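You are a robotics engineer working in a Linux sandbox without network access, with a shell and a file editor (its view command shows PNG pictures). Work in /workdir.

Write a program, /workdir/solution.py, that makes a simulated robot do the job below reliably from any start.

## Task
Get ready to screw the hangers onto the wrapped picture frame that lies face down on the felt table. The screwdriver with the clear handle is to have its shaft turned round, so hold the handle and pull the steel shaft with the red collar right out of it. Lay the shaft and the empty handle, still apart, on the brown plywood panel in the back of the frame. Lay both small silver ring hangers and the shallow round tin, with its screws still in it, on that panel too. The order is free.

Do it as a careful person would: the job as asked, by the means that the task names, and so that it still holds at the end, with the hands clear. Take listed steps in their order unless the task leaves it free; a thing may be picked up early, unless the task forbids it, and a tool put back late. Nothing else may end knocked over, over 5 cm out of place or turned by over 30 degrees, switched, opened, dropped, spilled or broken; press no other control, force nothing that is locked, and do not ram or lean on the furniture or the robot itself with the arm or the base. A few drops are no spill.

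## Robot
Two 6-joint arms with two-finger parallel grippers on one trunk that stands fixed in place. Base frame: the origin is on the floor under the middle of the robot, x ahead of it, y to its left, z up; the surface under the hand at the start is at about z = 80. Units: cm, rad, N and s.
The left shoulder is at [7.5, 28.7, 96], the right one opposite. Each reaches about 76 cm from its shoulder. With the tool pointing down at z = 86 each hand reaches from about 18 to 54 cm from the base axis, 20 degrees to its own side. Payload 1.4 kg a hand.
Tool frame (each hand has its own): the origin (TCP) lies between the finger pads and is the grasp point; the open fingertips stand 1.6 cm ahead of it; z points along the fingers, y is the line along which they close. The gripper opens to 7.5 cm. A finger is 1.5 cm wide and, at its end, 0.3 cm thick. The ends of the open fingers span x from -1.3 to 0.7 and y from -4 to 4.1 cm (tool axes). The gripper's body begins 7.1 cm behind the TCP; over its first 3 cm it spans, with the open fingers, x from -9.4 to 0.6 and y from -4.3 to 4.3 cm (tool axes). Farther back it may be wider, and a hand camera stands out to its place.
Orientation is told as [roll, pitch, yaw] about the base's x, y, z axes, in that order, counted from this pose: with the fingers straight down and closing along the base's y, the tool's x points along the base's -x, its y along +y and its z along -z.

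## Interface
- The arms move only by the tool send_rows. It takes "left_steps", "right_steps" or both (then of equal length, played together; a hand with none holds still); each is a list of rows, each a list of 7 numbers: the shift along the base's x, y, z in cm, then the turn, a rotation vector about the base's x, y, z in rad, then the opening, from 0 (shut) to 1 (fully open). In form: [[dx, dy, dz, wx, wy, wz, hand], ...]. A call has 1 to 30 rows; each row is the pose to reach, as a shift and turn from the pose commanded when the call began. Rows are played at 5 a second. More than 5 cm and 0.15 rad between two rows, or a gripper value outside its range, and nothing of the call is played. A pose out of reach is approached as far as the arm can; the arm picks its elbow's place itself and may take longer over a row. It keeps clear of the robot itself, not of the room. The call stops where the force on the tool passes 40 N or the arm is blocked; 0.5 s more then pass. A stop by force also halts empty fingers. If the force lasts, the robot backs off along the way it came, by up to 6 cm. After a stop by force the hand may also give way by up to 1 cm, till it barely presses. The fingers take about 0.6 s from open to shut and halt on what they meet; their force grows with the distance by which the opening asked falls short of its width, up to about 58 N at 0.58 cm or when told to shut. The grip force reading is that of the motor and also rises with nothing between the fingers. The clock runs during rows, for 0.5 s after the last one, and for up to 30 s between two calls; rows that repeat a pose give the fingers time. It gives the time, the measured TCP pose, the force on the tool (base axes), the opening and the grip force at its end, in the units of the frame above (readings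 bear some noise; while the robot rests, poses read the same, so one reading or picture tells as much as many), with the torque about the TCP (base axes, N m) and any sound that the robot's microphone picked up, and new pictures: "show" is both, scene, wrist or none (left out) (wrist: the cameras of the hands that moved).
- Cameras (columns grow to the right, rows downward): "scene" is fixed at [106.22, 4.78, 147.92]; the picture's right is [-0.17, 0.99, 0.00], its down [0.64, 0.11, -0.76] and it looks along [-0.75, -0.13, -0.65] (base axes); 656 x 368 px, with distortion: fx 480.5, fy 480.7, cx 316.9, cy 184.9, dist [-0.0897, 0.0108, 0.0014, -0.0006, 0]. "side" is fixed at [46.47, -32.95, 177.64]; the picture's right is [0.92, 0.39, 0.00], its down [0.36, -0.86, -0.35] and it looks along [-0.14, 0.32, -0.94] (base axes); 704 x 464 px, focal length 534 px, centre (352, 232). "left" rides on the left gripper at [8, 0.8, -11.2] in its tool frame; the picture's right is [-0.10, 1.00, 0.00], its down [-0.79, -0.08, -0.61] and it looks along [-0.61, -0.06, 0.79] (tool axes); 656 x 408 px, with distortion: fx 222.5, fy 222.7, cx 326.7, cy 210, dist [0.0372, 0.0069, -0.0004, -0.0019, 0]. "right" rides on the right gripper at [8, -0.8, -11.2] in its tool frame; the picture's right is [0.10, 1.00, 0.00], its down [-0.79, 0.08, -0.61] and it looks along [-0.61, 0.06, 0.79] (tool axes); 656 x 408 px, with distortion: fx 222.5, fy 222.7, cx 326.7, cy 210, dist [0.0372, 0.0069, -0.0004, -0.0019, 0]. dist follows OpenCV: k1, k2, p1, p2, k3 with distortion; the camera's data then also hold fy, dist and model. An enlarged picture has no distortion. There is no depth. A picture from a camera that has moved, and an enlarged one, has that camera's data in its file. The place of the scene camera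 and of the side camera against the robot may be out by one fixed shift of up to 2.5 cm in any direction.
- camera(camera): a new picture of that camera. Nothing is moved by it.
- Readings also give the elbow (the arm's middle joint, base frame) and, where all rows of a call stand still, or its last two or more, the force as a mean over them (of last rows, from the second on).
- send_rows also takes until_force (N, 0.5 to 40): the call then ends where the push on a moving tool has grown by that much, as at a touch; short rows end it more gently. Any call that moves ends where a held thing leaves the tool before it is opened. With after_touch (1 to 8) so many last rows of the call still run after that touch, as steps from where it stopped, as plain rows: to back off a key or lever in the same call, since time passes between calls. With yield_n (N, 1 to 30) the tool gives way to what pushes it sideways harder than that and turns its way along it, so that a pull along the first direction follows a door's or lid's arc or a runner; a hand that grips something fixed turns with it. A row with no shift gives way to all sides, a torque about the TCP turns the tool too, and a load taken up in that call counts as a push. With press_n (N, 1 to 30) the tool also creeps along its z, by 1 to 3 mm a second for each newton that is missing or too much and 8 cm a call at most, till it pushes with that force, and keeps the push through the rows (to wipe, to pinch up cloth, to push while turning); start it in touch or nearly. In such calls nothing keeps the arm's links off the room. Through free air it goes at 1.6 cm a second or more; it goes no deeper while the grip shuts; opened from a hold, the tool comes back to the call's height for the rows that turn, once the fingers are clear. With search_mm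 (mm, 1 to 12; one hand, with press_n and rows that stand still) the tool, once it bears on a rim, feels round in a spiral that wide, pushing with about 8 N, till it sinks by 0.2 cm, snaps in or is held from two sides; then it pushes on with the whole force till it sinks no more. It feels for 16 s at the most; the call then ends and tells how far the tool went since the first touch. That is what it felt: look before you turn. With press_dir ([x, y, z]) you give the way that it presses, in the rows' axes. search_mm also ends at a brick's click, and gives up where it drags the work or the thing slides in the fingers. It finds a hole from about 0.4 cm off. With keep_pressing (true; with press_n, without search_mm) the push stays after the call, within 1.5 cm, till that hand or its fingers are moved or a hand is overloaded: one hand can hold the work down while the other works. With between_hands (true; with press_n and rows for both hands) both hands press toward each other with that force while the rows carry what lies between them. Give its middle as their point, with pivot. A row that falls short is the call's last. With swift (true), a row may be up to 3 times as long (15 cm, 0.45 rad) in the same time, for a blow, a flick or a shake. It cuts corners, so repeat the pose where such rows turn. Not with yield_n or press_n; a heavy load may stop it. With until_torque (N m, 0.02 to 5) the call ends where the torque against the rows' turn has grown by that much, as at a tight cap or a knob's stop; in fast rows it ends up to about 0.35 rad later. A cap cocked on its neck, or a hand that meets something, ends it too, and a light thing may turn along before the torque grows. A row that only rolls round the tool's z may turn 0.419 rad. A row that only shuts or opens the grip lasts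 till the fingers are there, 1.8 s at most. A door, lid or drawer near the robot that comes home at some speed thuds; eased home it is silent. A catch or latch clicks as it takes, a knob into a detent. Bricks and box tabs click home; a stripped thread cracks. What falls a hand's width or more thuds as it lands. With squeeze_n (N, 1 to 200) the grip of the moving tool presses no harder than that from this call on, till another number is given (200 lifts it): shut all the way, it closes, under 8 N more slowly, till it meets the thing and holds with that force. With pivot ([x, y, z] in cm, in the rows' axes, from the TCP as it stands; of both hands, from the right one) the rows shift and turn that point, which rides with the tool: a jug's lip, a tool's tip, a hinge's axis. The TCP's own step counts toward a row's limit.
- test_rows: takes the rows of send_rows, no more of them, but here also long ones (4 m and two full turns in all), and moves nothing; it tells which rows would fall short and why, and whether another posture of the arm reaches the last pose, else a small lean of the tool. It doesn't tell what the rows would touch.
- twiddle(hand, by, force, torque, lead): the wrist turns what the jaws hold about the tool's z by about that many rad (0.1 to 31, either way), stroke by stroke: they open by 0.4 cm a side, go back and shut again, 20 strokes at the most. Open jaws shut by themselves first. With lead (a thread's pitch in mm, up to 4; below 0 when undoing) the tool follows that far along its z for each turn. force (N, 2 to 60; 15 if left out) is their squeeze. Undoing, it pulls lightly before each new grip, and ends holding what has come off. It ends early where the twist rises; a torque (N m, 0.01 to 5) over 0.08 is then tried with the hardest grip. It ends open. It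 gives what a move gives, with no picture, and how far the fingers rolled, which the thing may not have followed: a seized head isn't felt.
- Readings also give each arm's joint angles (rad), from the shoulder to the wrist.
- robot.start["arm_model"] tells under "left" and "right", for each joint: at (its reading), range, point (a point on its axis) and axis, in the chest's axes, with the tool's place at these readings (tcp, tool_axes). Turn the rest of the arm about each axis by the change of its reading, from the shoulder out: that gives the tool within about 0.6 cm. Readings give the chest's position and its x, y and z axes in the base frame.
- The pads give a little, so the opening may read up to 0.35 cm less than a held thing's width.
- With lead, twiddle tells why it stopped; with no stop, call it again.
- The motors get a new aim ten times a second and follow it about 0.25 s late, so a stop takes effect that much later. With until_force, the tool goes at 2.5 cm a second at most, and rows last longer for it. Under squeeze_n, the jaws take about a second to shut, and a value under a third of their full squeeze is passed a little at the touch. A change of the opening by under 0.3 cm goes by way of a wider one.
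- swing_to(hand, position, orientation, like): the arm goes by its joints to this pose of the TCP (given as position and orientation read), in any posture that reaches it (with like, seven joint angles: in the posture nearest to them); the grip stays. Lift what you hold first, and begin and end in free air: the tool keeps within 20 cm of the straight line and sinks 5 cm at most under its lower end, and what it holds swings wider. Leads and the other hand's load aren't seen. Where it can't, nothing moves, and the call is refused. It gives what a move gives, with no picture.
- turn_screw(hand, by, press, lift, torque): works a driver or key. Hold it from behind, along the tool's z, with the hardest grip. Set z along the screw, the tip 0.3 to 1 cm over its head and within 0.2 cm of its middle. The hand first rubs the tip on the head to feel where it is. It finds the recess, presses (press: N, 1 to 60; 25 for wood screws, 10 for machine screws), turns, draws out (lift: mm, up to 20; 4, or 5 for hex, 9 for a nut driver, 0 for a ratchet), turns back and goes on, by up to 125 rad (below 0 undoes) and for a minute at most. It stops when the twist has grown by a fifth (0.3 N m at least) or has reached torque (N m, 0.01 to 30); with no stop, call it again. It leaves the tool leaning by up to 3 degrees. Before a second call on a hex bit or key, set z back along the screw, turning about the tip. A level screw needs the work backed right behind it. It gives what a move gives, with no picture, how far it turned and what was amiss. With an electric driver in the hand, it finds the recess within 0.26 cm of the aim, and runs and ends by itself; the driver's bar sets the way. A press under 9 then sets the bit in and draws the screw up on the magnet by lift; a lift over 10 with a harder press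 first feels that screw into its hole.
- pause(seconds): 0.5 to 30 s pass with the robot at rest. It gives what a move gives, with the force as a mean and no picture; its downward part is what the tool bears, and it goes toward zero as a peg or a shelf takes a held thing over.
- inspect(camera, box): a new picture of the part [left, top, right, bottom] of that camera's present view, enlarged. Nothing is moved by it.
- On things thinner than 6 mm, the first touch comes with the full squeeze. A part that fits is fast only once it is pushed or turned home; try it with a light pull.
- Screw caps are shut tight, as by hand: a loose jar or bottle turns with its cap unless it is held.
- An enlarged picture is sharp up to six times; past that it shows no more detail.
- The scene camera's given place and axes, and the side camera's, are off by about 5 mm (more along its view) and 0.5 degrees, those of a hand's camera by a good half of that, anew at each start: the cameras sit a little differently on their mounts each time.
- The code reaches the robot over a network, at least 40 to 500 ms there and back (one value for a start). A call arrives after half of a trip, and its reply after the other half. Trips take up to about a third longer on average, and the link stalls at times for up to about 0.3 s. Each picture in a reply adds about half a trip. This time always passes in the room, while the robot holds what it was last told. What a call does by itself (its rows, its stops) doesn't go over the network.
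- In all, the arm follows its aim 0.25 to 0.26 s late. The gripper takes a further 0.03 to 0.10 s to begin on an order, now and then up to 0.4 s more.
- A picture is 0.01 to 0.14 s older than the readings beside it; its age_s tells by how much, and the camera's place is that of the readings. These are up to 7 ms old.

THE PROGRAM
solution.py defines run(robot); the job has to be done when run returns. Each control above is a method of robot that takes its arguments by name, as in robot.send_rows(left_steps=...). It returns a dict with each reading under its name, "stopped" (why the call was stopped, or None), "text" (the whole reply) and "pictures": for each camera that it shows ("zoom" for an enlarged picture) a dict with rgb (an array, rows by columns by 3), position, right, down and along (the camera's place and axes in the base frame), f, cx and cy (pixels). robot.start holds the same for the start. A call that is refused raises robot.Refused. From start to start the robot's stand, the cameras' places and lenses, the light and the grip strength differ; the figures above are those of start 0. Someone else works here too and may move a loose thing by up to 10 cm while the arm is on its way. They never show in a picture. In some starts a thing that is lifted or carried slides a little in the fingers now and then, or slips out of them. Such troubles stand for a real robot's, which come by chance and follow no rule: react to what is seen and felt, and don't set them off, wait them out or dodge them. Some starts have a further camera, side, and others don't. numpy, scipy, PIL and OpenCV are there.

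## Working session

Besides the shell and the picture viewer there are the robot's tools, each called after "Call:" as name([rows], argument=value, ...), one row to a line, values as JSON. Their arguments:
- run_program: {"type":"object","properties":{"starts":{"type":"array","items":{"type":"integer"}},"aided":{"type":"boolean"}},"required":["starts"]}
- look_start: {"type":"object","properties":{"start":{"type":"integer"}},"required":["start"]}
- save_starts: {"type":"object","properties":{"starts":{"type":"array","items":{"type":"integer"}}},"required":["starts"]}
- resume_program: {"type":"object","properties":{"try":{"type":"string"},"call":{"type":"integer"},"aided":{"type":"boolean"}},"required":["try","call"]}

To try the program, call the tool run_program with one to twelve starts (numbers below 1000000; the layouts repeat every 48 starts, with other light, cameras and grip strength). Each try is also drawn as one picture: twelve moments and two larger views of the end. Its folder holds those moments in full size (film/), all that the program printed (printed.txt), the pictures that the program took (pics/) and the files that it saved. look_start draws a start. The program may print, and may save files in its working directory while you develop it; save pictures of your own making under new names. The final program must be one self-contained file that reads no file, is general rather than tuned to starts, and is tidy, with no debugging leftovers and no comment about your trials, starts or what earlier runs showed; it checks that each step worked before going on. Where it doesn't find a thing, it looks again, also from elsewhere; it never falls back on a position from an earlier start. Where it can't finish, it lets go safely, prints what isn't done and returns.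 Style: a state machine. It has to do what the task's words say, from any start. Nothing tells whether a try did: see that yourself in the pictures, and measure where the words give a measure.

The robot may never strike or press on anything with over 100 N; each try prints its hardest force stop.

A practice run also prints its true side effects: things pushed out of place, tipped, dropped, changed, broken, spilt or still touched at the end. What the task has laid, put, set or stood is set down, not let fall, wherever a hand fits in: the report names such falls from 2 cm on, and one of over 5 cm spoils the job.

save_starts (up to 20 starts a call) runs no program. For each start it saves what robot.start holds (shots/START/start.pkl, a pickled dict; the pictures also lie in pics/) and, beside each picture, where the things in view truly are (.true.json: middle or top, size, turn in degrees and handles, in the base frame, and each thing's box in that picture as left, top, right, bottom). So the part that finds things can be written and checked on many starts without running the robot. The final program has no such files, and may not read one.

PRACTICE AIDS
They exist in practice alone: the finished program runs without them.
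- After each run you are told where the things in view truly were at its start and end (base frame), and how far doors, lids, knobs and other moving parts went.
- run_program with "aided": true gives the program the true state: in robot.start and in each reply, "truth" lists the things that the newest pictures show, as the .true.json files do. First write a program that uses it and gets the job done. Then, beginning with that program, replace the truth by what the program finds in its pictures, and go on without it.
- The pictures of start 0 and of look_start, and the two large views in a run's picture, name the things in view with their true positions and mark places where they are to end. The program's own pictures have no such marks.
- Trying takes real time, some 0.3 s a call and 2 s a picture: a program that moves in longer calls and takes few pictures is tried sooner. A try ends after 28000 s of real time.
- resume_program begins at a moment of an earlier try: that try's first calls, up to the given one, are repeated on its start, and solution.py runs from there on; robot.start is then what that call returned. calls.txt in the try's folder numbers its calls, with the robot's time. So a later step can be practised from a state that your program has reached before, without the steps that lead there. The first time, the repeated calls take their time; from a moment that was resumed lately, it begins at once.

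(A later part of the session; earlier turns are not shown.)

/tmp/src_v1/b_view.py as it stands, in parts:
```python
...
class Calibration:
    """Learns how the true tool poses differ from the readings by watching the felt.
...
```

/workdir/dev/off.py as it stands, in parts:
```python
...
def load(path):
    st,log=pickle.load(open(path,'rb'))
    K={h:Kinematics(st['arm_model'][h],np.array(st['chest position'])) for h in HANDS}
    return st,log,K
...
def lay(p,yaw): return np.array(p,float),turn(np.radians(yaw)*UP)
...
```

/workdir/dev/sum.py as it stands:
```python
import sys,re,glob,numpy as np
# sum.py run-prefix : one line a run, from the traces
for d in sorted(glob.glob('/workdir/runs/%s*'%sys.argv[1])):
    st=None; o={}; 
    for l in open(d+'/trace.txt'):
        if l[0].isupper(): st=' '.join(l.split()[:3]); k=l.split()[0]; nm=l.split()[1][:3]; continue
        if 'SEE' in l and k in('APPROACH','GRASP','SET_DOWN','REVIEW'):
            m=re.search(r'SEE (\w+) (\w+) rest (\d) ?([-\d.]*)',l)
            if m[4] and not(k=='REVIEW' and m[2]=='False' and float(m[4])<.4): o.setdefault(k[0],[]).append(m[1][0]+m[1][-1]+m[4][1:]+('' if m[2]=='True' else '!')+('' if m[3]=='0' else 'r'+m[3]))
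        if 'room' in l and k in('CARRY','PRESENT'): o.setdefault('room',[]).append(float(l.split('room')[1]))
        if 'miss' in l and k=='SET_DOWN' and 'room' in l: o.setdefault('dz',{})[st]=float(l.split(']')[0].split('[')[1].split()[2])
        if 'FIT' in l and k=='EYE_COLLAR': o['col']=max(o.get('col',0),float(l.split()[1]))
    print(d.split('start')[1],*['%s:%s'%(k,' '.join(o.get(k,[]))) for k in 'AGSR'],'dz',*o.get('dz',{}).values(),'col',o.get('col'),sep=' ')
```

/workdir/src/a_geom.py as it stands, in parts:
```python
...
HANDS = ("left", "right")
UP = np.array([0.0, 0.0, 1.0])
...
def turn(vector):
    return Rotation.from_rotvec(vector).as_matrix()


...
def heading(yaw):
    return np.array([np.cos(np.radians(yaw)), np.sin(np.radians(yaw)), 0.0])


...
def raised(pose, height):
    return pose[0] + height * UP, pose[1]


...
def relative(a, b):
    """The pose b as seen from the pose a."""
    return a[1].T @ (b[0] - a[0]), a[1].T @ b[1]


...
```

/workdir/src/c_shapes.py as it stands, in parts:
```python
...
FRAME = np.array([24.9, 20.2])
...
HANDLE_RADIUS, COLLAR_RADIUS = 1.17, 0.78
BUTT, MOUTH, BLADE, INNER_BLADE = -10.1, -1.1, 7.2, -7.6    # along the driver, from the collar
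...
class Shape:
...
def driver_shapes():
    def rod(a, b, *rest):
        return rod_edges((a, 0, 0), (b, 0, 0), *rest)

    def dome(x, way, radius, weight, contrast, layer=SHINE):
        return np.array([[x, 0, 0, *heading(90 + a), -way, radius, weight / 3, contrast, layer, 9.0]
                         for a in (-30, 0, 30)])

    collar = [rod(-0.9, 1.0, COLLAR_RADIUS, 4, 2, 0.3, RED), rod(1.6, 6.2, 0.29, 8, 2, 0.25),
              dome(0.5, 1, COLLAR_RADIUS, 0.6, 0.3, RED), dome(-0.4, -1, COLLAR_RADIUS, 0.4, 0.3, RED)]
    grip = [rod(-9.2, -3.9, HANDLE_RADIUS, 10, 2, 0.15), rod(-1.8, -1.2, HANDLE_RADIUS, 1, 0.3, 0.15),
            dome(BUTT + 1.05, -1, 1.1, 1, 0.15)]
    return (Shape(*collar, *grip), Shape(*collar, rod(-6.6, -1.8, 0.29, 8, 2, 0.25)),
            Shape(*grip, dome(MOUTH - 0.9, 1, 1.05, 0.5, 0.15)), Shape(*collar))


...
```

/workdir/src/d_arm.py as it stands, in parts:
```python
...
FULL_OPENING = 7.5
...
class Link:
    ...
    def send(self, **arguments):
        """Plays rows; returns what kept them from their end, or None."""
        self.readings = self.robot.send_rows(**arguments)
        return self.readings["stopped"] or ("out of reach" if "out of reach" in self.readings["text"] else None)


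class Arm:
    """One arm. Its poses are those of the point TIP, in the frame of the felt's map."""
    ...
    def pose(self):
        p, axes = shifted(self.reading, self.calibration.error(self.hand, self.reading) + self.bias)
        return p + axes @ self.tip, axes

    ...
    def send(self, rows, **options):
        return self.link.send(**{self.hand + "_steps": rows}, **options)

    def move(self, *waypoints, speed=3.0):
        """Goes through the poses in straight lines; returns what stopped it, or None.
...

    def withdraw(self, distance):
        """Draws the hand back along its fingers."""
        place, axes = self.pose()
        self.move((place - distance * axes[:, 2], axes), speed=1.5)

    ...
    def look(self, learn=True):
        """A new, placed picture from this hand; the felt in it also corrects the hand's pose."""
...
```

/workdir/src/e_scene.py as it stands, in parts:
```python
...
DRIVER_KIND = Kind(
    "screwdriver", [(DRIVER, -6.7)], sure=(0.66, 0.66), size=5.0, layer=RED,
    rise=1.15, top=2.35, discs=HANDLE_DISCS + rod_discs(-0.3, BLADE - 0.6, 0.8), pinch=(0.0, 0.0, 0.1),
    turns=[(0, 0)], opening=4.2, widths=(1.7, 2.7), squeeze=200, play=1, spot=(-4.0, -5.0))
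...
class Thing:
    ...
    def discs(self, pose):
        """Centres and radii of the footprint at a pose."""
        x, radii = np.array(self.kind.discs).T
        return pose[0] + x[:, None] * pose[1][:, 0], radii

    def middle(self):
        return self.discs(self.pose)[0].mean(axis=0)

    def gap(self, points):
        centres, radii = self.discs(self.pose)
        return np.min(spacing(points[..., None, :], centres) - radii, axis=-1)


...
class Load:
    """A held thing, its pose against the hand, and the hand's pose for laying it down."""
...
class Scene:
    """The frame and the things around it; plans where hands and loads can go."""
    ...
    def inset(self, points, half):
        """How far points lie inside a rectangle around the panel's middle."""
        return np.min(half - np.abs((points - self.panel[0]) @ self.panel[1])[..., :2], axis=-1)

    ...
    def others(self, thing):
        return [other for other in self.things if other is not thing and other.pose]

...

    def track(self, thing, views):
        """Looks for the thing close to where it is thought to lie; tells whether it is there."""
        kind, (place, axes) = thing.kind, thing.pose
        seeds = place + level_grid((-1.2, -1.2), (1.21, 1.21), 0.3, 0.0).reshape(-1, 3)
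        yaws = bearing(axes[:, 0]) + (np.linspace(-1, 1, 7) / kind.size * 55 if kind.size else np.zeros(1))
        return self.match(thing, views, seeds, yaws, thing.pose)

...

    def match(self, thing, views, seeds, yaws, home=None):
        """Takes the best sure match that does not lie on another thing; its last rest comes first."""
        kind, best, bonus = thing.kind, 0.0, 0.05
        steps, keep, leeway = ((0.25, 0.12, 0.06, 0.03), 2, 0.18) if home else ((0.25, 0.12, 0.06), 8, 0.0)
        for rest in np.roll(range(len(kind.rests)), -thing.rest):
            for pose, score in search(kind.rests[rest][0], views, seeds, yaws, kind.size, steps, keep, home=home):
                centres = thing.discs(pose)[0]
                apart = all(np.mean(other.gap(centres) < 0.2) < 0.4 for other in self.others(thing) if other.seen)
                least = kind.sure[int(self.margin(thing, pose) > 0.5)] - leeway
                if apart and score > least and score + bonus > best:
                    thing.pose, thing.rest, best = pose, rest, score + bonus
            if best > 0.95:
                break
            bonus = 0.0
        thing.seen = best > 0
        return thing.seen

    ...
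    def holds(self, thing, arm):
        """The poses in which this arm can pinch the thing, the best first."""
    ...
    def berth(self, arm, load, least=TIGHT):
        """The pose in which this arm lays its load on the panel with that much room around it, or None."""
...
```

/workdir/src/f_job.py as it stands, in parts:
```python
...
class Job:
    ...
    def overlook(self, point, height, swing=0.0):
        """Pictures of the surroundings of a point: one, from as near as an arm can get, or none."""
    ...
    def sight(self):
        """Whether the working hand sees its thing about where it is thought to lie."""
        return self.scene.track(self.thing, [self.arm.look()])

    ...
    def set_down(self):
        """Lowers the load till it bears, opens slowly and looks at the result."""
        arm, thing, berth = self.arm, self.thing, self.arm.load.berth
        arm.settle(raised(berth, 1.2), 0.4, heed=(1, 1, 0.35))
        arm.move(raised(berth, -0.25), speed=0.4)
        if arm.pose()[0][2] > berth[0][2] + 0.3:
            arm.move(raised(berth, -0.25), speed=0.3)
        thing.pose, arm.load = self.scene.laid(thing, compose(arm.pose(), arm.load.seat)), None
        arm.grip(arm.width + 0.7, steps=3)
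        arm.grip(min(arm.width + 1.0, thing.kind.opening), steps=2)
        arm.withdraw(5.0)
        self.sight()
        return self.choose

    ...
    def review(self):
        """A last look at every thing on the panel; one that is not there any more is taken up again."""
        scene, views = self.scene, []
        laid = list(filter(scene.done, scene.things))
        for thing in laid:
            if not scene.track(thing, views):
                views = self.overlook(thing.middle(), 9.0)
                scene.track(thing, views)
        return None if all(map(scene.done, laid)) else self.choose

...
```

```bash
cd /workdir; python - <<'E'
import re
def sub(f,a,b):
    s=open(f).read(); assert s.count(a)==1,(f,a,s.count(a)); open(f,'w').write(s.replace(a,b))
sub('src/c_shapes.py','''    grip = [rod(-9.2, -3.9, HANDLE_RADIUS, 10, 2, 0.15), rod(-1.8, -1.2, HANDLE_RADIUS, 1, 0.3, 0.15),
            dome(BUTT + 1.05, -1, 1.1, 1, 0.15)]''','''    grip = [rod(-9.2, -3.9, HANDLE_RADIUS, 10, 4, 0.15), rod(-1.8, -1.2, HANDLE_RADIUS, 1, 0.6, 0.15),
            dome(BUTT + 1.05, -1, 1.1, 2, 0.15)]''')
sub('src/c_shapes.py','dome(MOUTH - 0.9, 1, 1.05, 0.5, 0.15)','dome(MOUTH - 0.9, 1, 1.05, 1, 0.15)')
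sub('src/e_scene.py','sure=(0.66, 0.66)','sure=(0.7, 0.7)')
sub('src/e_scene.py','def track(self, thing, views):','def track(self, thing, views, leeway=0.0):')
sub('src/e_scene.py','return self.match(thing, views, seeds, yaws, thing.pose)','return self.match(thing, views, seeds, yaws, thing.pose, leeway)')
sub('src/e_scene.py','def match(self, thing, views, seeds, yaws, home=None):','def match(self, thing, views, seeds, yaws, home=None, leeway=0.0):')
sub('src/e_scene.py','steps, keep, leeway = ((0.25, 0.12, 0.06, 0.03), 2, 0.18) if home else ((0.25, 0.12, 0.06), 8, 0.0)','steps, keep = ((0.25, 0.12, 0.06, 0.03), 2) if home else ((0.25, 0.12, 0.06), 8)')
sub('src/f_job.py','''        """Whether the working hand sees its thing about where it is thought to lie."""
        return self.scene.track(self.thing, [self.arm.look()])''','''        """Whether the working hand sees its thing, half hidden by the fingers, where it is thought to lie."""
        return self.scene.track(self.thing, [self.arm.look()], leeway=0.2)''')
sub('src/f_job.py','''        scene, views = self.scene, []
        laid = list(filter(scene.done, scene.things))
        for thing in laid:
            if not scene.track(thing, views):
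                views = self.overlook(thing.middle(), 9.0)
                scene.track(thing, views)
''','''        scene = self.scene
        laid = list(filter(scene.done, scene.things))
        for thing in laid:
            scene.track(thing, self.overlook(thing.middle(), 9.0))
''')
sub('src/f_job.py','''        if arm.pose()[0][2] > berth[0][2] + 0.3:
            arm.move(raised(berth, -0.25), speed=0.3)
''','''        if arm.pose()[0][2] > berth[0][2] + 0.3:
            arm.sink(0.5)
''')
sub('src/d_arm.py','''    def withdraw(self, distance):''','''    def sink(self, depth):
        """Lowers the command and nothing else, so that the hand bears on what is below it."""
        self.send([[0, 0, -depth * share, 0, 0, 0, self.opening / FULL_OPENING] for share in (0.5, 1, 1)])

    def withdraw(self, distance):''')
E
./build.sh
```

```text
(no output)
```

Call:
run_program(starts=[48,49,68,70,72,96,97,3,4,5,8,9])

```text
start 48: the program ran to its end; ended at 241 s after 134 calls; force stops 0; side effects: none; picture: runs/011_start48/film.png
truly, at the start (base frame, cm): screwdriver middle [52.9, -16.4, 81.2], turned 3.0 degrees; frame back top [45.0, 17.5, 82.1], turned -90.0 degrees; picture hanger middle [46.9, -11.0, 80.7], turned 0.0 degrees; picture hanger middle [39.9, -13.0, 80.7], turned 0.0 degrees; screw tin middle [43.0, -27.0, 80.7], turned -90.0 degrees; wrapped picture frame middle [45.0, 17.5, 81.3], turned -90.0 degrees; cardboard strip middle [49.9, -46.5, 80.1], turned -90.0 degrees; wood screw middle [41.8, -27.6, 80.6], turned 25.0 degrees; wood screw middle [44.2, -28.8, 80.6], turned -179.0 degrees; wood screw middle [42.4, -25.5, 80.6], turned -50.0 degrees; wood screw middle [43.5, -25.8, 80.6], turned 102.0 degrees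; hanging cord middle [47.2, -66.7, 80.2]; stapler base middle [56.7, -46.5, 80.2], turned to 0.1 degrees (shut 170.0, open 0.0); screwdriver shaft middle [52.8, -11.0, 81.1], turned 3.0 degrees; stapler middle [60.3, -37.6, 80.5], turned 68.0 degrees; stapler handle middle [61.0, -35.9, 82.2], turned to -0.0 degrees (shut 0.0, open 8.0)
truly, at the end (base frame, cm): screwdriver middle [32.9, 23.7, 83.3], turned -10.0 degrees; frame back top [45.0, 17.5, 82.1], turned -90.0 degrees; picture hanger middle [31.9, 9.7, 83.0], turned 55.0 degrees; picture hanger middle [36.2, 8.7, 82.8], turned 50.0 degrees; screw tin middle [48.0, 11.7, 82.8], turned -48.0 degrees; wrapped picture frame middle [45.0, 17.5, 81.3], turned -90.0 degrees; screwdriver shaft middle [49.8, 23.9, 82.9], turned -99.0 degrees; cardboard strip middle [49.9, -46.5, 80.1], turned -90.0 degrees; wood screw middle [46.5, 12.4, 82.8], turned -8.0 degrees; wood screw middle [47.5, 13.0, 82.8], turned 143.0 degrees; wood screw middle [47.5, 10.5, 82.8], turned 66.0 degrees; wood screw middle [50.0, 11.2, 82.8], turned -137.0 degrees; stapler base middle [56.7, -46.5, 80.2], turned to 0.1 degrees (shut 170.0, open 0.0); stapler handle middle [61.0, -35.9, 82.2], turned to -0.0 degrees (shut 0.0, open 8.0); stapler middle [60.3, -37.6, 80.5], turned 68.0 degrees; hanging cord middle [47.2, -66.7, 80.2]
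truly, parts that move: stapler base turns from 170 (shut) to 0 (open) degrees: 0.1 at the start, 0.1 to 0.1 on the way, 0.1 at the end; stapler handle turns from 0 (shut) to 8 (open) degrees: -0 at the start, -0 to -0 on the way, -0 at the end
Done.

start 49: the program ran to its end; ended at 283 s after 132 calls; force stops 0; side effects: none; picture: runs/011_start49/film.png
truly, at the start (base frame, cm): screwdriver middle [57.9, -11.4, 81.2], turned 3.0 degrees; frame back top [50.0, 22.5, 82.1], turned -90.0 degrees; picture hanger middle [51.9, -6.0, 80.7], turned 0.0 degrees; picture hanger middle [44.9, -8.0, 80.7], turned 0.0 degrees; screw tin middle [48.0, -22.0, 80.7], turned -90.0 degrees; wrapped picture frame middle [50.0, 22.5, 81.3], turned -90.0 degrees; screwdriver shaft middle [57.8, -6.0, 81.1], turned 3.0 degrees; cardboard strip middle [54.9, -41.5, 80.1], turned -90.0 degrees; stapler handle middle [66.0, -30.9, 82.2], turned to -0.0 degrees (shut 0.0, open 8.0); stapler middle [65.3, -32.6, 80.5], turned 68.0 degrees
truly, at the end (base frame, cm): screwdriver middle [39.1, 22.7, 83.3], turned -31.0 degrees; frame back top [50.0, 22.5, 82.1], turned -90.0 degrees; picture hanger middle [37.7, 14.9, 83.0], turned 53.0 degrees; picture hanger middle [41.3, 14.0, 82.8], turned 36.0 degrees; screw tin middle [47.9, 16.4, 82.8], turned -99.0 degrees; wood screw middle [47.6, 17.7, 82.8], turned -53.0 degrees; wood screw middle [46.7, 15.9, 82.8], turned 21.0 degrees; wood screw middle [48.9, 17.2, 82.8], turned 108.0 degrees; wrapped picture frame middle [50.0, 22.5, 81.3], turned -90.0 degrees; cardboard strip middle [54.9, -41.5, 80.1], turned -90.0 degrees; screwdriver shaft middle [54.1, 28.5, 82.9], turned -92.0 degrees; stapler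 base middle [61.7, -41.5, 80.2], turned to 0.1 degrees (shut 170.0, open 0.0); hanging cord middle [52.2, -61.7, 80.2]
truly, parts that move: stapler handle turns from 0 (shut) to 8 (open) degrees: -0 at the start, -0 to -0 on the way, -0 at the end; stapler base turns from 170 (shut) to 0 (open) degrees: 0.1 at the start, 0.1 to 0.1 on the way, 0.1 at the end
Done.

start 68: the program ran to its end; ended at 273 s after 131 calls; force stops 0; side effects: none; picture: runs/011_start68/film.png
truly, at the start (base frame, cm): screwdriver middle [57.9, -11.4, 81.2], turned 3.0 degrees; frame back top [50.0, 22.5, 82.1], turned -90.0 degrees; picture hanger middle [51.9, -6.0, 80.7], turned 0.0 degrees; picture hanger middle [44.9, -8.0, 80.7], turned 0.0 degrees; screw tin middle [48.0, -22.0, 80.7], turned -90.0 degrees; wrapped picture frame middle [50.0, 22.5, 81.3], turned -90.0 degrees; cardboard strip middle [54.9, -41.5, 80.1], turned -90.0 degrees; hanging cord middle [52.2, -61.7, 80.2]; stapler base middle [61.7, -41.5, 80.2], turned to 0.1 degrees (shut 170.0, open 0.0); screwdriver shaft middle [57.8, -6.0, 81.1], turned 3.0 degrees
truly, at the end (base frame, cm): screwdriver middle [38.9, 22.6, 83.3], turned -31.0 degrees; frame back top [50.0, 22.5, 82.1], turned -90.0 degrees; picture hanger middle [36.6, 14.3, 82.8], turned 54.0 degrees; picture hanger middle [40.9, 14.2, 83.0], turned 48.0 degrees; screw tin middle [47.6, 16.4, 82.8], turned -96.0 degrees; wood screw middle [47.6, 18.4, 82.8], turned -58.0 degrees; wood screw middle [46.4, 16.2, 82.8], turned 22.0 degrees; wood screw middle [48.2, 17.8, 82.8], turned 99.0 degrees; wrapped picture frame middle [50.0, 22.5, 81.3], turned -90.0 degrees; wood screw middle [48.6, 14.8, 82.8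], turned 178.0 degrees; screwdriver shaft middle [54.7, 28.6, 82.9], turned -93.0 degrees; cardboard strip middle [54.9, -41.5, 80.1], turned -90.0 degrees; hanging cord middle [52.2, -61.7, 80.2]; stapler base middle [61.7, -41.5, 80.2], turned to 0.1 degrees (shut 170.0, open 0.0)
truly, parts that move: stapler base turns from 170 (shut) to 0 (open) degrees: 0.1 at the start, 0.1 to 0.1 on the way, 0.1 at the end; stapler handle turns from 0 (shut) to 8 (open) degrees: -0 at the start, -0 to -0 on the way, -0 at the end
Done.

start 70: the program ran to its end; ended at 260 s after 131 calls; force stops 0; side effects: none; picture: runs/011_start70/film.png
truly, at the start (base frame, cm): screwdriver middle [57.9, -11.4, 81.2], turned 3.0 degrees; frame back top [50.0, 22.5, 82.1], turned -90.0 degrees; picture hanger middle [51.9, -6.0, 80.7], turned 0.0 degrees; picture hanger middle [44.9, -8.0, 80.7], turned 0.0 degrees; screw tin middle [48.0, -22.0, 80.7], turned -90.0 degrees; wrapped picture frame middle [50.0, 22.5, 81.3], turned -90.0 degrees; cardboard strip middle [54.9, -41.5, 80.1], turned -90.0 degrees; hanging cord middle [52.2, -61.7, 80.2]; screwdriver shaft middle [57.8, -5.9, 81.1], turned 3.0 degrees; stapler base middle [61.7, -41.4, 80.2], turned to 0.1 degrees (shut 170.0, open 0.0)
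truly, at the end (base frame, cm): screwdriver middle [38.4, 21.7, 83.3], turned -33.0 degrees; frame back top [50.0, 22.5, 82.1], turned -90.0 degrees; picture hanger middle [36.0, 13.9, 82.8], turned 36.0 degrees; picture hanger middle [45.0, 23.3, 82.8], turned -11.0 degrees; screw tin middle [45.7, 16.4, 82.8], turned -96.0 degrees; wood screw middle [45.7, 18.0, 82.8], turned -52.0 degrees; wood screw middle [44.5, 15.6, 82.8], turned 15.0 degrees; wood screw middle [46.6, 17.3, 82.8], turned 104.0 degrees; wood screw middle [46.8, 14.3, 82.8], turned 175.0 degrees; wrapped picture frame middle [50.0, 22.5, 81.3], turned -90.0 degrees; screwdriver shaft middle [54.4, 28.4, 82.9], turned -92.0 degrees; cardboard strip middle [54.9, -41.5, 80.1], turned -90.0 degrees
truly, parts that move: stapler base turns from 170 (shut) to 0 (open) degrees: 0.1 at the start, 0.1 to 0.1 on the way, 0.1 at the end; stapler handle turns from 0 (shut) to 8 (open) degrees: -0 at the start, -0 to -0 on the way, -0 at the end
Done.

start 72: the program ran to its end; ended at 269 s after 130 calls; force stops 0; side effects: none; picture: runs/011_start72/film.png
truly, at the start (base frame, cm): screwdriver middle [57.9, -11.4, 81.2], turned 3.0 degrees; frame back top [50.0, 22.5, 82.1], turned -90.0 degrees; picture hanger middle [51.9, -6.0, 80.7], turned 0.0 degrees; picture hanger middle [44.9, -8.0, 80.7], turned 0.0 degrees; screw tin middle [48.0, -22.0, 80.7], turned -90.0 degrees; wrapped picture frame middle [50.0, 22.5, 81.3], turned -90.0 degrees; cardboard strip middle [54.9, -41.5, 80.1], turned -90.0 degrees; hanging cord middle [52.2, -61.7, 80.2]; stapler base middle [61.7, -41.5, 80.2], turned to 0.1 degrees (shut 170.0, open 0.0); screwdriver shaft middle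 [57.8, -6.0, 81.1], turned 3.0 degrees
truly, at the end (base frame, cm): screwdriver middle [39.0, 21.9, 83.3], turned -31.0 degrees; frame back top [50.0, 22.5, 82.1], turned -90.0 degrees; picture hanger middle [37.3, 14.0, 82.8], turned 37.0 degrees; picture hanger middle [37.3, 27.8, 82.8], turned -8.0 degrees; screw tin middle [46.0, 16.7, 82.8], turned -87.0 degrees; wood screw middle [46.2, 18.5, 82.8], turned -49.0 degrees; wood screw middle [45.0, 16.3, 82.8], turned 18.0 degrees; wood screw middle [46.5, 17.9, 82.8], turned 105.0 degrees; wood screw middle [47.3, 15.1, 82.8], turned -177.0 degrees; wrapped picture frame middle [50.0, 22.5, 81.3], turned -90.0 degrees; screwdriver shaft middle [55.0, 28.6, 82.9], turned -91.0 degrees; cardboard strip middle [54.9, -41.5, 80.1], turned -90.0 degrees; hanging cord middle [52.2, -61.7, 80.2]; stapler base middle [61.7, -41.5, 80.2], turned to 0.1 degrees (shut 170.0, open 0.0)
truly, parts that move: stapler base turns from 170 (shut) to 0 (open) degrees: 0.1 at the start, 0.1 to 0.1 on the way, 0.1 at the end; stapler handle turns from 0 (shut) to 8 (open) degrees: -0 at the start, -0 to -0 on the way, -0 at the end
Done.

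start 96: the program ran to its end; ended at 244 s after 133 calls; force stops 0; side effects: none; picture: runs/011_start96/film.png
truly, at the start (base frame, cm): screwdriver middle [52.9, -16.4, 81.2], turned 3.0 degrees; frame back top [45.0, 17.5, 82.1], turned -90.0 degrees; picture hanger middle [46.9, -11.0, 80.7], turned 0.0 degrees; picture hanger middle [39.9, -13.0, 80.7], turned 0.0 degrees; screw tin middle [43.0, -27.0, 80.7], turned -90.0 degrees; wrapped picture frame middle [45.0, 17.5, 81.3], turned -90.0 degrees; cardboard strip middle [49.9, -46.5, 80.1], turned -90.0 degrees; wood screw middle [41.8, -27.6, 80.6], turned 25.0 degrees; wood screw middle [44.2, -28.8, 80.6], turned -179.0 degrees; wood screw middle [42.4, -25.5, 80.6], turned -50.0 degrees; hanging cord middle [47.2, -66.7, 80.2]; stapler base middle [56.7, -46.5, 80.2], turned to 0.1 degrees (shut 170.0, open 0.0); screwdriver shaft middle [52.8, -11.0, 81.1], turned 3.0 degrees; stapler middle [60.3, -37.6, 80.5], turned 68.0 degrees; stapler handle middle [61.0, -35.9, 82.2], turned to -0.0 degrees (shut 0.0, open 8.0)
truly, at the end (base frame, cm): screwdriver middle [32.9, 23.4, 83.3], turned -10.0 degrees; frame back top [45.0, 17.5, 82.1], turned -90.0 degrees; picture hanger middle [31.8, 9.5, 82.8], turned 56.0 degrees; picture hanger middle [36.3, 9.6, 82.8], turned 51.0 degrees; screw tin middle [47.4, 11.6, 82.8], turned -50.0 degrees; wrapped picture frame middle [45.0, 17.5, 81.3], turned -90.0 degrees; screwdriver shaft middle [49.9, 23.3, 82.9], turned -100.0 degrees; cardboard strip middle [49.9, -46.5, 80.1], turned -90.0 degrees; wood screw middle [46.0, 12.4, 82.8], turned -11.0 degrees; wood screw middle [47.1, 12.9, 82.8], turned 139.0 degrees;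 wood screw middle [46.9, 10.5, 82.8], turned 65.0 degrees; wood screw middle [49.6, 11.0, 82.8], turned -139.0 degrees; stapler base middle [56.7, -46.5, 80.2], turned to 0.1 degrees (shut 170.0, open 0.0); stapler handle middle [61.0, -35.9, 82.2], turned to -0.0 degrees (shut 0.0, open 8.0); stapler middle [60.3, -37.6, 80.5], turned 68.0 degrees; hanging cord middle [47.2, -66.7, 80.2]
truly, parts that move: stapler base turns from 170 (shut) to 0 (open) degrees: 0.1 at the start, 0.1 to 0.1 on the way, 0.1 at the end; stapler handle turns from 0 (shut) to 8 (open) degrees: -0 at the start, -0 to -0 on the way, -0 at the end
Done.

start 97: the program ran to its end; ended at 240 s after 130 calls; force stops 0; side effects: none; picture: runs/011_start97/film.png
truly, at the start (base frame, cm): screwdriver middle [57.9, -11.4, 81.2], turned 3.0 degrees; frame back top [50.0, 22.5, 82.1], turned -90.0 degrees; picture hanger middle [51.9, -6.0, 80.7], turned 0.0 degrees; picture hanger middle [44.9, -8.0, 80.7], turned 0.0 degrees; screw tin middle [48.0, -22.0, 80.7], turned -90.0 degrees; wrapped picture frame middle [50.0, 22.5, 81.3], turned -90.0 degrees; cardboard strip middle [54.9, -41.5, 80.1], turned -90.0 degrees; hanging cord middle [52.2, -61.7, 80.2]; stapler base middle [61.7, -41.5, 80.2], turned to 0.1 degrees (shut 170.0, open 0.0); screwdriver shaft middle [57.8, -6.0, 81.1], turned 3.0 degrees
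truly, at the end (base frame, cm): screwdriver middle [39.3, 22.8, 83.3], turned -31.0 degrees; frame back top [50.0, 22.5, 82.1], turned -90.0 degrees; picture hanger middle [36.9, 14.4, 82.8], turned 53.0 degrees; picture hanger middle [40.7, 14.1, 82.8], turned 50.0 degrees; screw tin middle [47.8, 16.7, 82.8], turned -98.0 degrees; wood screw middle [47.3, 18.4, 82.8], turned -54.0 degrees; wood screw middle [46.5, 16.4, 82.8], turned 18.0 degrees; wood screw middle [48.3, 18.1, 82.8], turned 74.0 degrees; wrapped picture frame middle [50.0, 22.5, 81.3], turned -90.0 degrees; wood screw middle [48.8, 15.0, 82.8], turned 175.0 degrees; cardboard strip middle [54.9, -41.5, 80.1], turned -90.0 degrees; screwdriver shaft middle [54.1, 28.3, 82.9], turned -93.0 degrees; stapler base middle [61.7, -41.5, 80.2], turned to 0.1 degrees (shut 170.0, open 0.0); hanging cord middle [52.2, -61.7, 80.2]
truly, parts that move: stapler base turns from 170 (shut) to 0 (open) degrees: 0.1 at the start, 0.1 to 0.1 on the way, 0.1 at the end; stapler handle turns from 0 (shut) to 8 (open) degrees: -0 at the start, -0 to -0 on the way, -0 at the end
Done.

start 3: the program ran to its end; ended at 257 s after 131 calls; force stops 0; side effects: none; picture: runs/011_start3/film.png
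truly, at the start (base frame, cm): screwdriver middle [52.9, -16.4, 81.2], turned 3.0 degrees; frame back top [45.0, 17.5, 82.1], turned -90.0 degrees; picture hanger middle [46.9, -11.0, 80.7], turned 0.0 degrees; picture hanger middle [39.9, -13.0, 80.7], turned 0.0 degrees; screw tin middle [43.0, -27.0, 80.7], turned -90.0 degrees; wrapped picture frame middle [45.0, 17.5, 81.3], turned -90.0 degrees; cardboard strip middle [49.9, -46.5, 80.1], turned -90.0 degrees; wood screw middle [41.8, -27.6, 80.6], turned 25.0 degrees; hanging cord middle [47.2, -66.7, 80.2]; stapler base middle [56.7, -46.5, 80.2], turned to 0.1 degrees (shut 170.0, open 0.0); screwdriver shaft middle [52.8, -11.0, 81.1], turned 3.0 degrees; stapler middle [60.3, -37.6, 80.5], turned 68.0 degrees; stapler handle middle [61.0, -35.9, 82.2], turned to -0.0 degrees (shut 0.0, open 8.0)
truly, at the end (base frame, cm): screwdriver middle [32.0, 23.4, 83.3], turned -12.0 degrees; frame back top [45.0, 17.5, 82.1], turned -90.0 degrees; picture hanger middle [31.1, 9.4, 82.8], turned 55.0 degrees; picture hanger middle [35.6, 8.5, 82.8], turned 42.0 degrees; screw tin middle [47.1, 11.6, 82.8], turned -55.0 degrees; wrapped picture frame middle [45.0, 17.5, 81.3], turned -90.0 degrees; screwdriver shaft middle [49.3, 23.9, 82.9], turned -99.0 degrees; wood screw middle [45.7, 12.3, 82.8], turned -17.0 degrees; cardboard strip middle [49.9, -46.5, 80.1], turned -90.0 degrees; wood screw middle [46.7, 12.7, 82.8], turned 139.0 degrees; wood screw middle [46.5, 10.4, 82.8], turned 62.0 degrees; wood screw middle [49.1, 10.9, 82.8], turned -140.0 degrees; stapler base middle [56.7, -46.5, 80.2], turned to 0.1 degrees (shut 170.0, open 0.0); stapler handle middle [61.0, -35.9, 82.2], turned to -0.0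 degrees (shut 0.0, open 8.0); stapler middle [60.3, -37.6, 80.5], turned 68.0 degrees; hanging cord middle [47.2, -66.7, 80.2]
truly, parts that move: stapler base turns from 170 (shut) to 0 (open) degrees: 0.1 at the start, 0.1 to 0.1 on the way, 0.1 at the end; stapler handle turns from 0 (shut) to 8 (open) degrees: -0 at the start, -0 to -0 on the way, -0 at the end
Done.

start 4: the program ran to its end; ended at 280 s after 149 calls; force stops 0; side effects: none; picture: runs/011_start4/film.png
truly, at the start (base frame, cm): screwdriver middle [57.9, -11.4, 81.2], turned 3.0 degrees; frame back top [50.0, 22.5, 82.1], turned -90.0 degrees; picture hanger middle [51.9, -6.0, 80.7], turned 0.0 degrees; picture hanger middle [44.9, -8.0, 80.7], turned 0.0 degrees; screw tin middle [48.0, -22.0, 80.7], turned -90.0 degrees; wrapped picture frame middle [50.0, 22.5, 81.3], turned -90.0 degrees; cardboard strip middle [54.9, -41.5, 80.1], turned -90.0 degrees; hanging cord middle [52.2, -61.7, 80.2]; wood screw middle [46.8, -22.6, 80.6], turned 25.0 degrees; wood screw middle [49.2, -23.8, 80.6], turned -179.0 degrees; screwdriver shaft middle [57.8, -6.0, 81.1], turned 3.0 degrees; stapler base middle [61.7, -41.5, 80.2], turned to 0.1 degrees (shut 170.0, open 0.0)
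truly, at the end (base frame, cm): screwdriver middle [38.0, 22.8, 83.3], turned -16.0 degrees; frame back top [50.0, 22.5, 82.1], turned -90.0 degrees; picture hanger middle [36.8, 14.5, 82.8], turned 52.0 degrees; picture hanger middle [40.8, 13.3, 82.8], turned 60.0 degrees; screw tin middle [47.1, 16.6, 82.8], turned -95.0 degrees; wood screw middle [46.5, 18.1, 82.8], turned -52.0 degrees; wood screw middle [45.8, 16.1, 82.8], turned 24.0 degrees; wood screw middle [47.5, 17.4, 82.8], turned 110.0 degrees; wrapped picture frame middle [50.0, 22.5, 81.3], turned -90.0 degrees; screwdriver shaft middle [54.7, 28.4, 82.9], turned -92.0 degrees; cardboard strip middle [54.9, -41.5, 80.1], turned -90.0 degrees; hanging cord middle [52.2, -61.7, 80.2]
truly, parts that move: stapler base turns from 170 (shut) to 0 (open) degrees: 0.1 at the start, 0.1 to 0.1 on the way, 0.1 at the end; stapler handle turns from 0 (shut) to 8 (open) degrees: -0 at the start, -0 to -0 on the way, -0 at the end
Done.
present#39:left lost:screwdriver back_off:screwdriver seek:screwdriver

start 5: the program ran to its end; ended at 274 s after 132 calls; force stops 0; side effects: none; picture: runs/011_start5/film.png
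truly, at the start (base frame, cm): screwdriver middle [57.9, -16.4, 81.2], turned 3.0 degrees; frame back top [50.0, 17.5, 82.1], turned -90.0 degrees; picture hanger middle [51.9, -11.0, 80.7], turned 0.0 degrees; picture hanger middle [44.9, -13.0, 80.7], turned 0.0 degrees; screw tin middle [48.0, -27.0, 80.7], turned -90.0 degrees; wrapped picture frame middle [50.0, 17.5, 81.3], turned -90.0 degrees; wood screw middle [46.8, -27.6, 80.6], turned 25.0 degrees; cardboard strip middle [54.9, -46.5, 80.1], turned -90.0 degrees; hanging cord middle [52.2, -66.7, 80.2]; stapler base middle [61.7, -46.5, 80.2], turned to 0.1 degrees (shut 170.0, open 0.0); screwdriver shaft middle [57.8, -11.0, 81.1], turned 3.0 degrees
truly, at the end (base frame, cm): screwdriver middle [37.8, 22.8, 83.3], turned -15.0 degrees; frame back top [50.0, 17.5, 82.1], turned -90.0 degrees; picture hanger middle [36.6, 8.7, 82.8], turned 47.0 degrees; picture hanger middle [36.7, 13.8, 82.8], turned 52.0 degrees; screw tin middle [51.6, 11.6, 82.8], turned -62.0 degrees; wrapped picture frame middle [50.0, 17.5, 81.3], turned -90.0 degrees; screwdriver shaft middle [53.6, 23.8, 82.9], turned -102.0 degrees; cardboard strip middle [54.9, -46.5, 80.1], turned -90.0 degrees; stapler base middle [61.7, -46.5, 80.2], turned to 0.1 degrees (shut 170.0, open 0.0)
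truly, parts that move: stapler base turns from 170 (shut) to 0 (open) degrees: 0.1 at the start, 0.1 to 0.1 on the way, 0.1 at the end; stapler handle turns from 0 (shut) to 8 (open) degrees: -0 at the start, -0 to -0 on the way, -0 at the end
Done.

start 8: the program ran to its end; ended at 302 s after 136 calls; force stops 0; side effects: none; picture: runs/011_start8/film.png
truly, at the start (base frame, cm): screwdriver middle [57.9, -16.4, 81.2], turned 3.0 degrees; frame back top [50.0, 17.5, 82.1], turned -90.0 degrees; picture hanger middle [51.9, -11.0, 80.7], turned 0.0 degrees; picture hanger middle [44.9, -13.0, 80.7], turned 0.0 degrees; screw tin middle [48.0, -27.0, 80.7], turned -90.0 degrees; wrapped picture frame middle [50.0, 17.5, 81.3], turned -90.0 degrees; cardboard strip middle [54.9, -46.5, 80.1], turned -90.0 degrees; hanging cord middle [52.2, -66.7, 80.2]; stapler base middle [61.7, -46.5, 80.2], turned to 0.1 degrees (shut 170.0, open 0.0); screwdriver shaft middle [57.8, -11.0, 81.1], turned 3.0 degrees
truly, at the end (base frame, cm): screwdriver middle [37.2, 23.8, 83.3], turned -13.0 degrees; frame back top [50.0, 17.5, 82.1], turned -90.0 degrees; picture hanger middle [36.1, 9.3, 82.8], turned 50.0 degrees; picture hanger middle [40.6, 9.2, 82.8], turned 50.0 degrees; screw tin middle [48.6, 11.1, 82.8], turned -56.0 degrees; wood screw middle [47.2, 11.9, 82.8], turned -14.0 degrees; wrapped picture frame middle [50.0, 17.5, 81.3], turned -90.0 degrees; wood screw middle [48.4, 12.2, 82.8], turned 134.0 degrees; screwdriver shaft middle [53.2, 24.0, 82.9], turned -98.0 degrees; cardboard strip middle [54.9, -46.5, 80.1], turned -90.0 degrees; wood screw middle [48.1, 9.8, 82.8], turned 64.0 degrees; wood screw middle [50.8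, 10.3, 82.8], turned -143.0 degrees; stapler base middle [61.7, -46.5, 80.2], turned to 0.1 degrees (shut 170.0, open 0.0)
truly, parts that move: stapler base turns from 170 (shut) to 0 (open) degrees: 0.1 at the start, 0.1 to 0.1 on the way, 0.1 at the end; stapler handle turns from 0 (shut) to 8 (open) degrees: -0 at the start, -0 to -0 on the way, -0 at the end
Done.

start 9: the program ran to its end; ended at 249 s after 131 calls; force stops 0; side effects: none; picture: runs/011_start9/film.png
truly, at the start (base frame, cm): screwdriver middle [52.9, -16.4, 81.2], turned 3.0 degrees; frame back top [45.0, 17.5, 82.1], turned -90.0 degrees; picture hanger middle [46.9, -11.0, 80.7], turned 0.0 degrees; picture hanger middle [39.9, -13.0, 80.7], turned 0.0 degrees; screw tin middle [43.0, -27.0, 80.7], turned -90.0 degrees; wood screw middle [42.4, -25.5, 80.6], turned -50.0 degrees; wood screw middle [41.8, -27.6, 80.6], turned 25.0 degrees; wood screw middle [44.2, -28.8, 80.6], turned -179.0 degrees; wrapped picture frame middle [45.0, 17.5, 81.3], turned -90.0 degrees; screwdriver shaft middle [52.8, -11.0, 81.1], turned 3.0 degrees; cardboard strip middle [49.9, -46.5, 80.1], turned -90.0 degrees; stapler handle middle [61.0, -35.9, 82.2], turned to -0.0 degrees (shut 0.0, open 8.0); stapler middle [60.3, -37.6, 80.5], turned 68.0 degrees
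truly, at the end (base frame, cm): screwdriver middle [33.0, 23.8, 83.3], turned -26.0 degrees; frame back top [45.0, 17.5, 82.1], turned -90.0 degrees; picture hanger middle [31.7, 9.2, 82.8], turned 55.0 degrees; picture hanger middle [36.2, 8.5, 82.8], turned 48.0 degrees; screw tin middle [47.6, 11.9, 82.8], turned -45.0 degrees; wrapped picture frame middle [45.0, 17.5, 81.3], turned -90.0 degrees; screwdriver shaft middle [49.9, 23.9, 82.9], turned -99.0 degrees; wood screw middle [46.2, 12.4, 82.8], turned -6.0 degrees; wood screw middle [47.2, 13.0, 82.8], turned 146.0 degrees; cardboard strip middle [49.9, -46.5, 80.1], turned -90.0 degrees; wood screw middle [47.2, 10.6, 82.8], turned 69.0 degrees; wood screw middle [49.8, 11.4, 82.8], turned -135.0 degrees; stapler base middle [56.7, -46.5, 80.2], turned to 0.1 degrees (shut 170.0, open 0.0); stapler handle middle [61.0, -35.9, 82.2], turned to -0.0 degrees (shut 0.0, open 8.0); stapler middle [60.3, -37.6, 80.5], turned 68.0 degrees; hanging cord middle [47.2, -66.7, 80.2]
truly, parts that move: stapler handle turns from 0 (shut) to 8 (open) degrees: -0 at the start, -0 to -0 on the way, -0 at the end; stapler base turns from 170 (shut) to 0 (open) degrees: 0.1 at the start, 0.1 to 0.1 on the way, 0.1 at the end
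Done.
```

```bash
cd /workdir; python dev/sum.py 011; cat > dev/t34.py <<'E'
exec(open('/workdir/dev/off.py').read())
import types
st,log,K=load('/workdir/runs/011_start49/log.pkl'); cal=Calibration(K)
link=types.SimpleNamespace(readings=st); arms=[Arm(link,h,cal) for h in HANDS]
def scene(off):
    sc=Scene(lay([45+off[0],17.5+off[1],82.1],0))
    for th,(x,y,yaw) in zip(sc.things,[(52.6,-10.7,93),(43,-27,0),(46.6,-11,0),(39.6,-13,0)]):
        th.pose=lay([x+off[0],y+off[1],80+th.kind.rise],yaw); th.seen=True
    return sc
rng=np.random.default_rng(0); img=[]
for name,off in (('A',(0,0)),('B',(5,5)),('C',(5,0))):
    for k in range(4):
        n=ok=0; bad=[]
        while n<int(sys.argv[1]):
            sc=scene(off); th=sc.things[k]; d=rng.uniform(3,10)*heading(rng.uniform(0,360)); a=rng.uniform(-30,30)
            m=th.middle(); R=turn(np.radians(a)*UP); th.pose=(m+d+R@(th.pose[0]-m),R@th.pose[1])
            c,r=th.discs(th.pose)
            if np.max(sc.inset(c,FRAME)+r)>-0.3 or min(np.min(o.gap(c)-r) for o in sc.others(th))<0.5: continue
            n+=1
            if k: sc.things=[t for t in sc.things if t.kind is not DRIVER_KIND]
            good=False
            for arm in (arms[1:] if k==0 else arms):
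                for pose in islice(sc.holds(th,arm),12):
                    if k==0 or sc.berth(arm,Load(th,relative(pose,th.pose))): good=True; break
                if good: break
            ok+=good
            if not good: bad.append('(%.0f,%.0f,%.0f)'%(*d[:2],a))
        print(name,th.kind.name,ok,n,*bad[:14])
E
time python dev/t34.py 60
```

```text
3 A:sr.87 tn.94 hr.99 hr.99 G:sr.76 tn.61 hr.98 hr.97 S:st.93 he.00 tn.87 hr.98 hr.98 R:st.95 he.97 tn.88 hr.90 hr.94 dz 0.41 0.94 0.77 0.18 col 0.82
4 A:sr.88 sr.86 tn.91 hr.99 hr.99 G:sr.77 sr.75 tn.77 hr.95 hr.66 S:st.92 he.97 tn.85 hr.69 hr.59 R:st.93 he.98 tn.96 hr.58 hr.95 dz 0.28 0.67 0.43 0.15 col 0.84
48 A:sr.87 tn.86 hr.99 hr.99 G:sr.74 tn.78 hr.97 hr.95 S:st.92 he.99 tn.72 hr.53r1 hr.98 R:st.95 he.97 tn.89 hr.95r1 hr.92 dz 0.31 0.92 0.48 0.27 col 0.79
49 A:sr.87 tn.89 hr.99 hr.99 G:sr.76 tn.79 hr.95 hr.76 S:st.89 he.96 tn.84 hr.65r1 hr.97 R:st.93 he.96 tn.86 hr.98 hr.84r1 dz 0.36 0.89 0.4 0.29 col 0.8
5 A:sr.86 tn.85 hr.99 hr.98 G:sr.72 tn.48 hr.96 hr.93 S:st.90 he.99 tn.83 hr.99 hr.99 R:st.93 he.97 tn.85 hr.94 hr.95 dz 0.06 0.78 0.45 0.31 col 0.8
68 A:sr.89 tn.94 hr.99 hr.99 G:sr.75 tn.87 hr.98 hr.96 S:st.92 he.95 tn.90 hr.98 hr.54r1 R:st.93 he.99 tn.95 hr.90r1 hr.95 dz 0.21 0.95 0.73 0.2 col 0.83
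70 A:sr.89 tn.88 hr.99 hr.99 G:sr.76 tn.82 hr.96 hr.91 S:st.89 he.96 tn.89 hr.99 hr.98 R:st.94 he.98 tn.93 hr.99 hr.99 dz 0.2 1.07 0.66 0.34 0.22 col 0.84
72 A:sr.89 tn.97 hr.99 hr.00 G:sr.76 tn.89 hr.98 hr.95 S:st.89 he.95 tn.89 hr.99 hr.97 R:st.93 he.99 tn.95 hr.98 hr.97 dz 0.29 1.32 0.42 0.32 0.06 col 0.79
8 A:sr.89 tn.88 hr.99 hr.99 G:sr.72 tn.73 hr.95 hr.90 S:st.94 he.83 tn.86 hr.99 hr.99 R:st.94 he.96 tn.89 hr.97 hr.97 dz 0.19 1.12 0.68 0.2 col 0.86
9 A:sr.85 tn.86 hr.98 hr.98 G:sr.72 tn.68 hr.96 hr.92 S:st.90 he.97 tn.87 hr.99 hr.98 R:st.93 he.98 tn.88 hr.95 hr.97 dz 0.83 0.86 0.48 0.29 col 0.81
96 A:sr.88 tn.92 hr.99 hr.99 G:sr.75 tn.71 hr.95 hr.96 S:st.92 he.98 tn.86 hr.98 hr.99 R:st.94 he.97 tn.89 hr.91 hr.94 dz 0.36 1.14 0.65 0.31 col 0.7
97 A:sr.88 tn.89 hr.99 hr.99 G:sr.74 tn.82 hr.95 hr.94 S:st.88 he.94 tn.84 hr.98 hr.99 R:st.93 he.92 tn.91 hr.98 hr.97 dz 0.22 1.02 0.42 0.31 col 0.81
A screwdriver 59 60 (-4,-9,9)
A tin 60 60
A hanger 53 60 (-3,6,14) (-4,6,14) (2,7,7) (3,7,11) (-8,-4,-5) (3,6,16) (-7,6,19)
A hanger 56 60 (5,5,9) (-2,9,-14) (4,-8,-22) (-4,9,15)
B screwdriver 59 60 (-2,-9,-10)
B tin 60 60
B hanger 54 60 (9,0,-9) (-5,6,-19) (-3,6,-12) (-4,6,-20) (2,7,-5) (-7,6,8)
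B hanger 57 60 (-2,8,-1) (4,-0,6) (3,8,22)
C screwdriver 59 60 (-7,-6,24)
C tin 60 60
C hanger 56 60 (-6,6,1) (-2,6,0) (-5,6,0) (2,6,19)
C hanger 57 60 (4,8,22) (-5,8,-6) (3,9,13)
real	0m48.804s
user	0m48.601s
sys	0m0.316s
```

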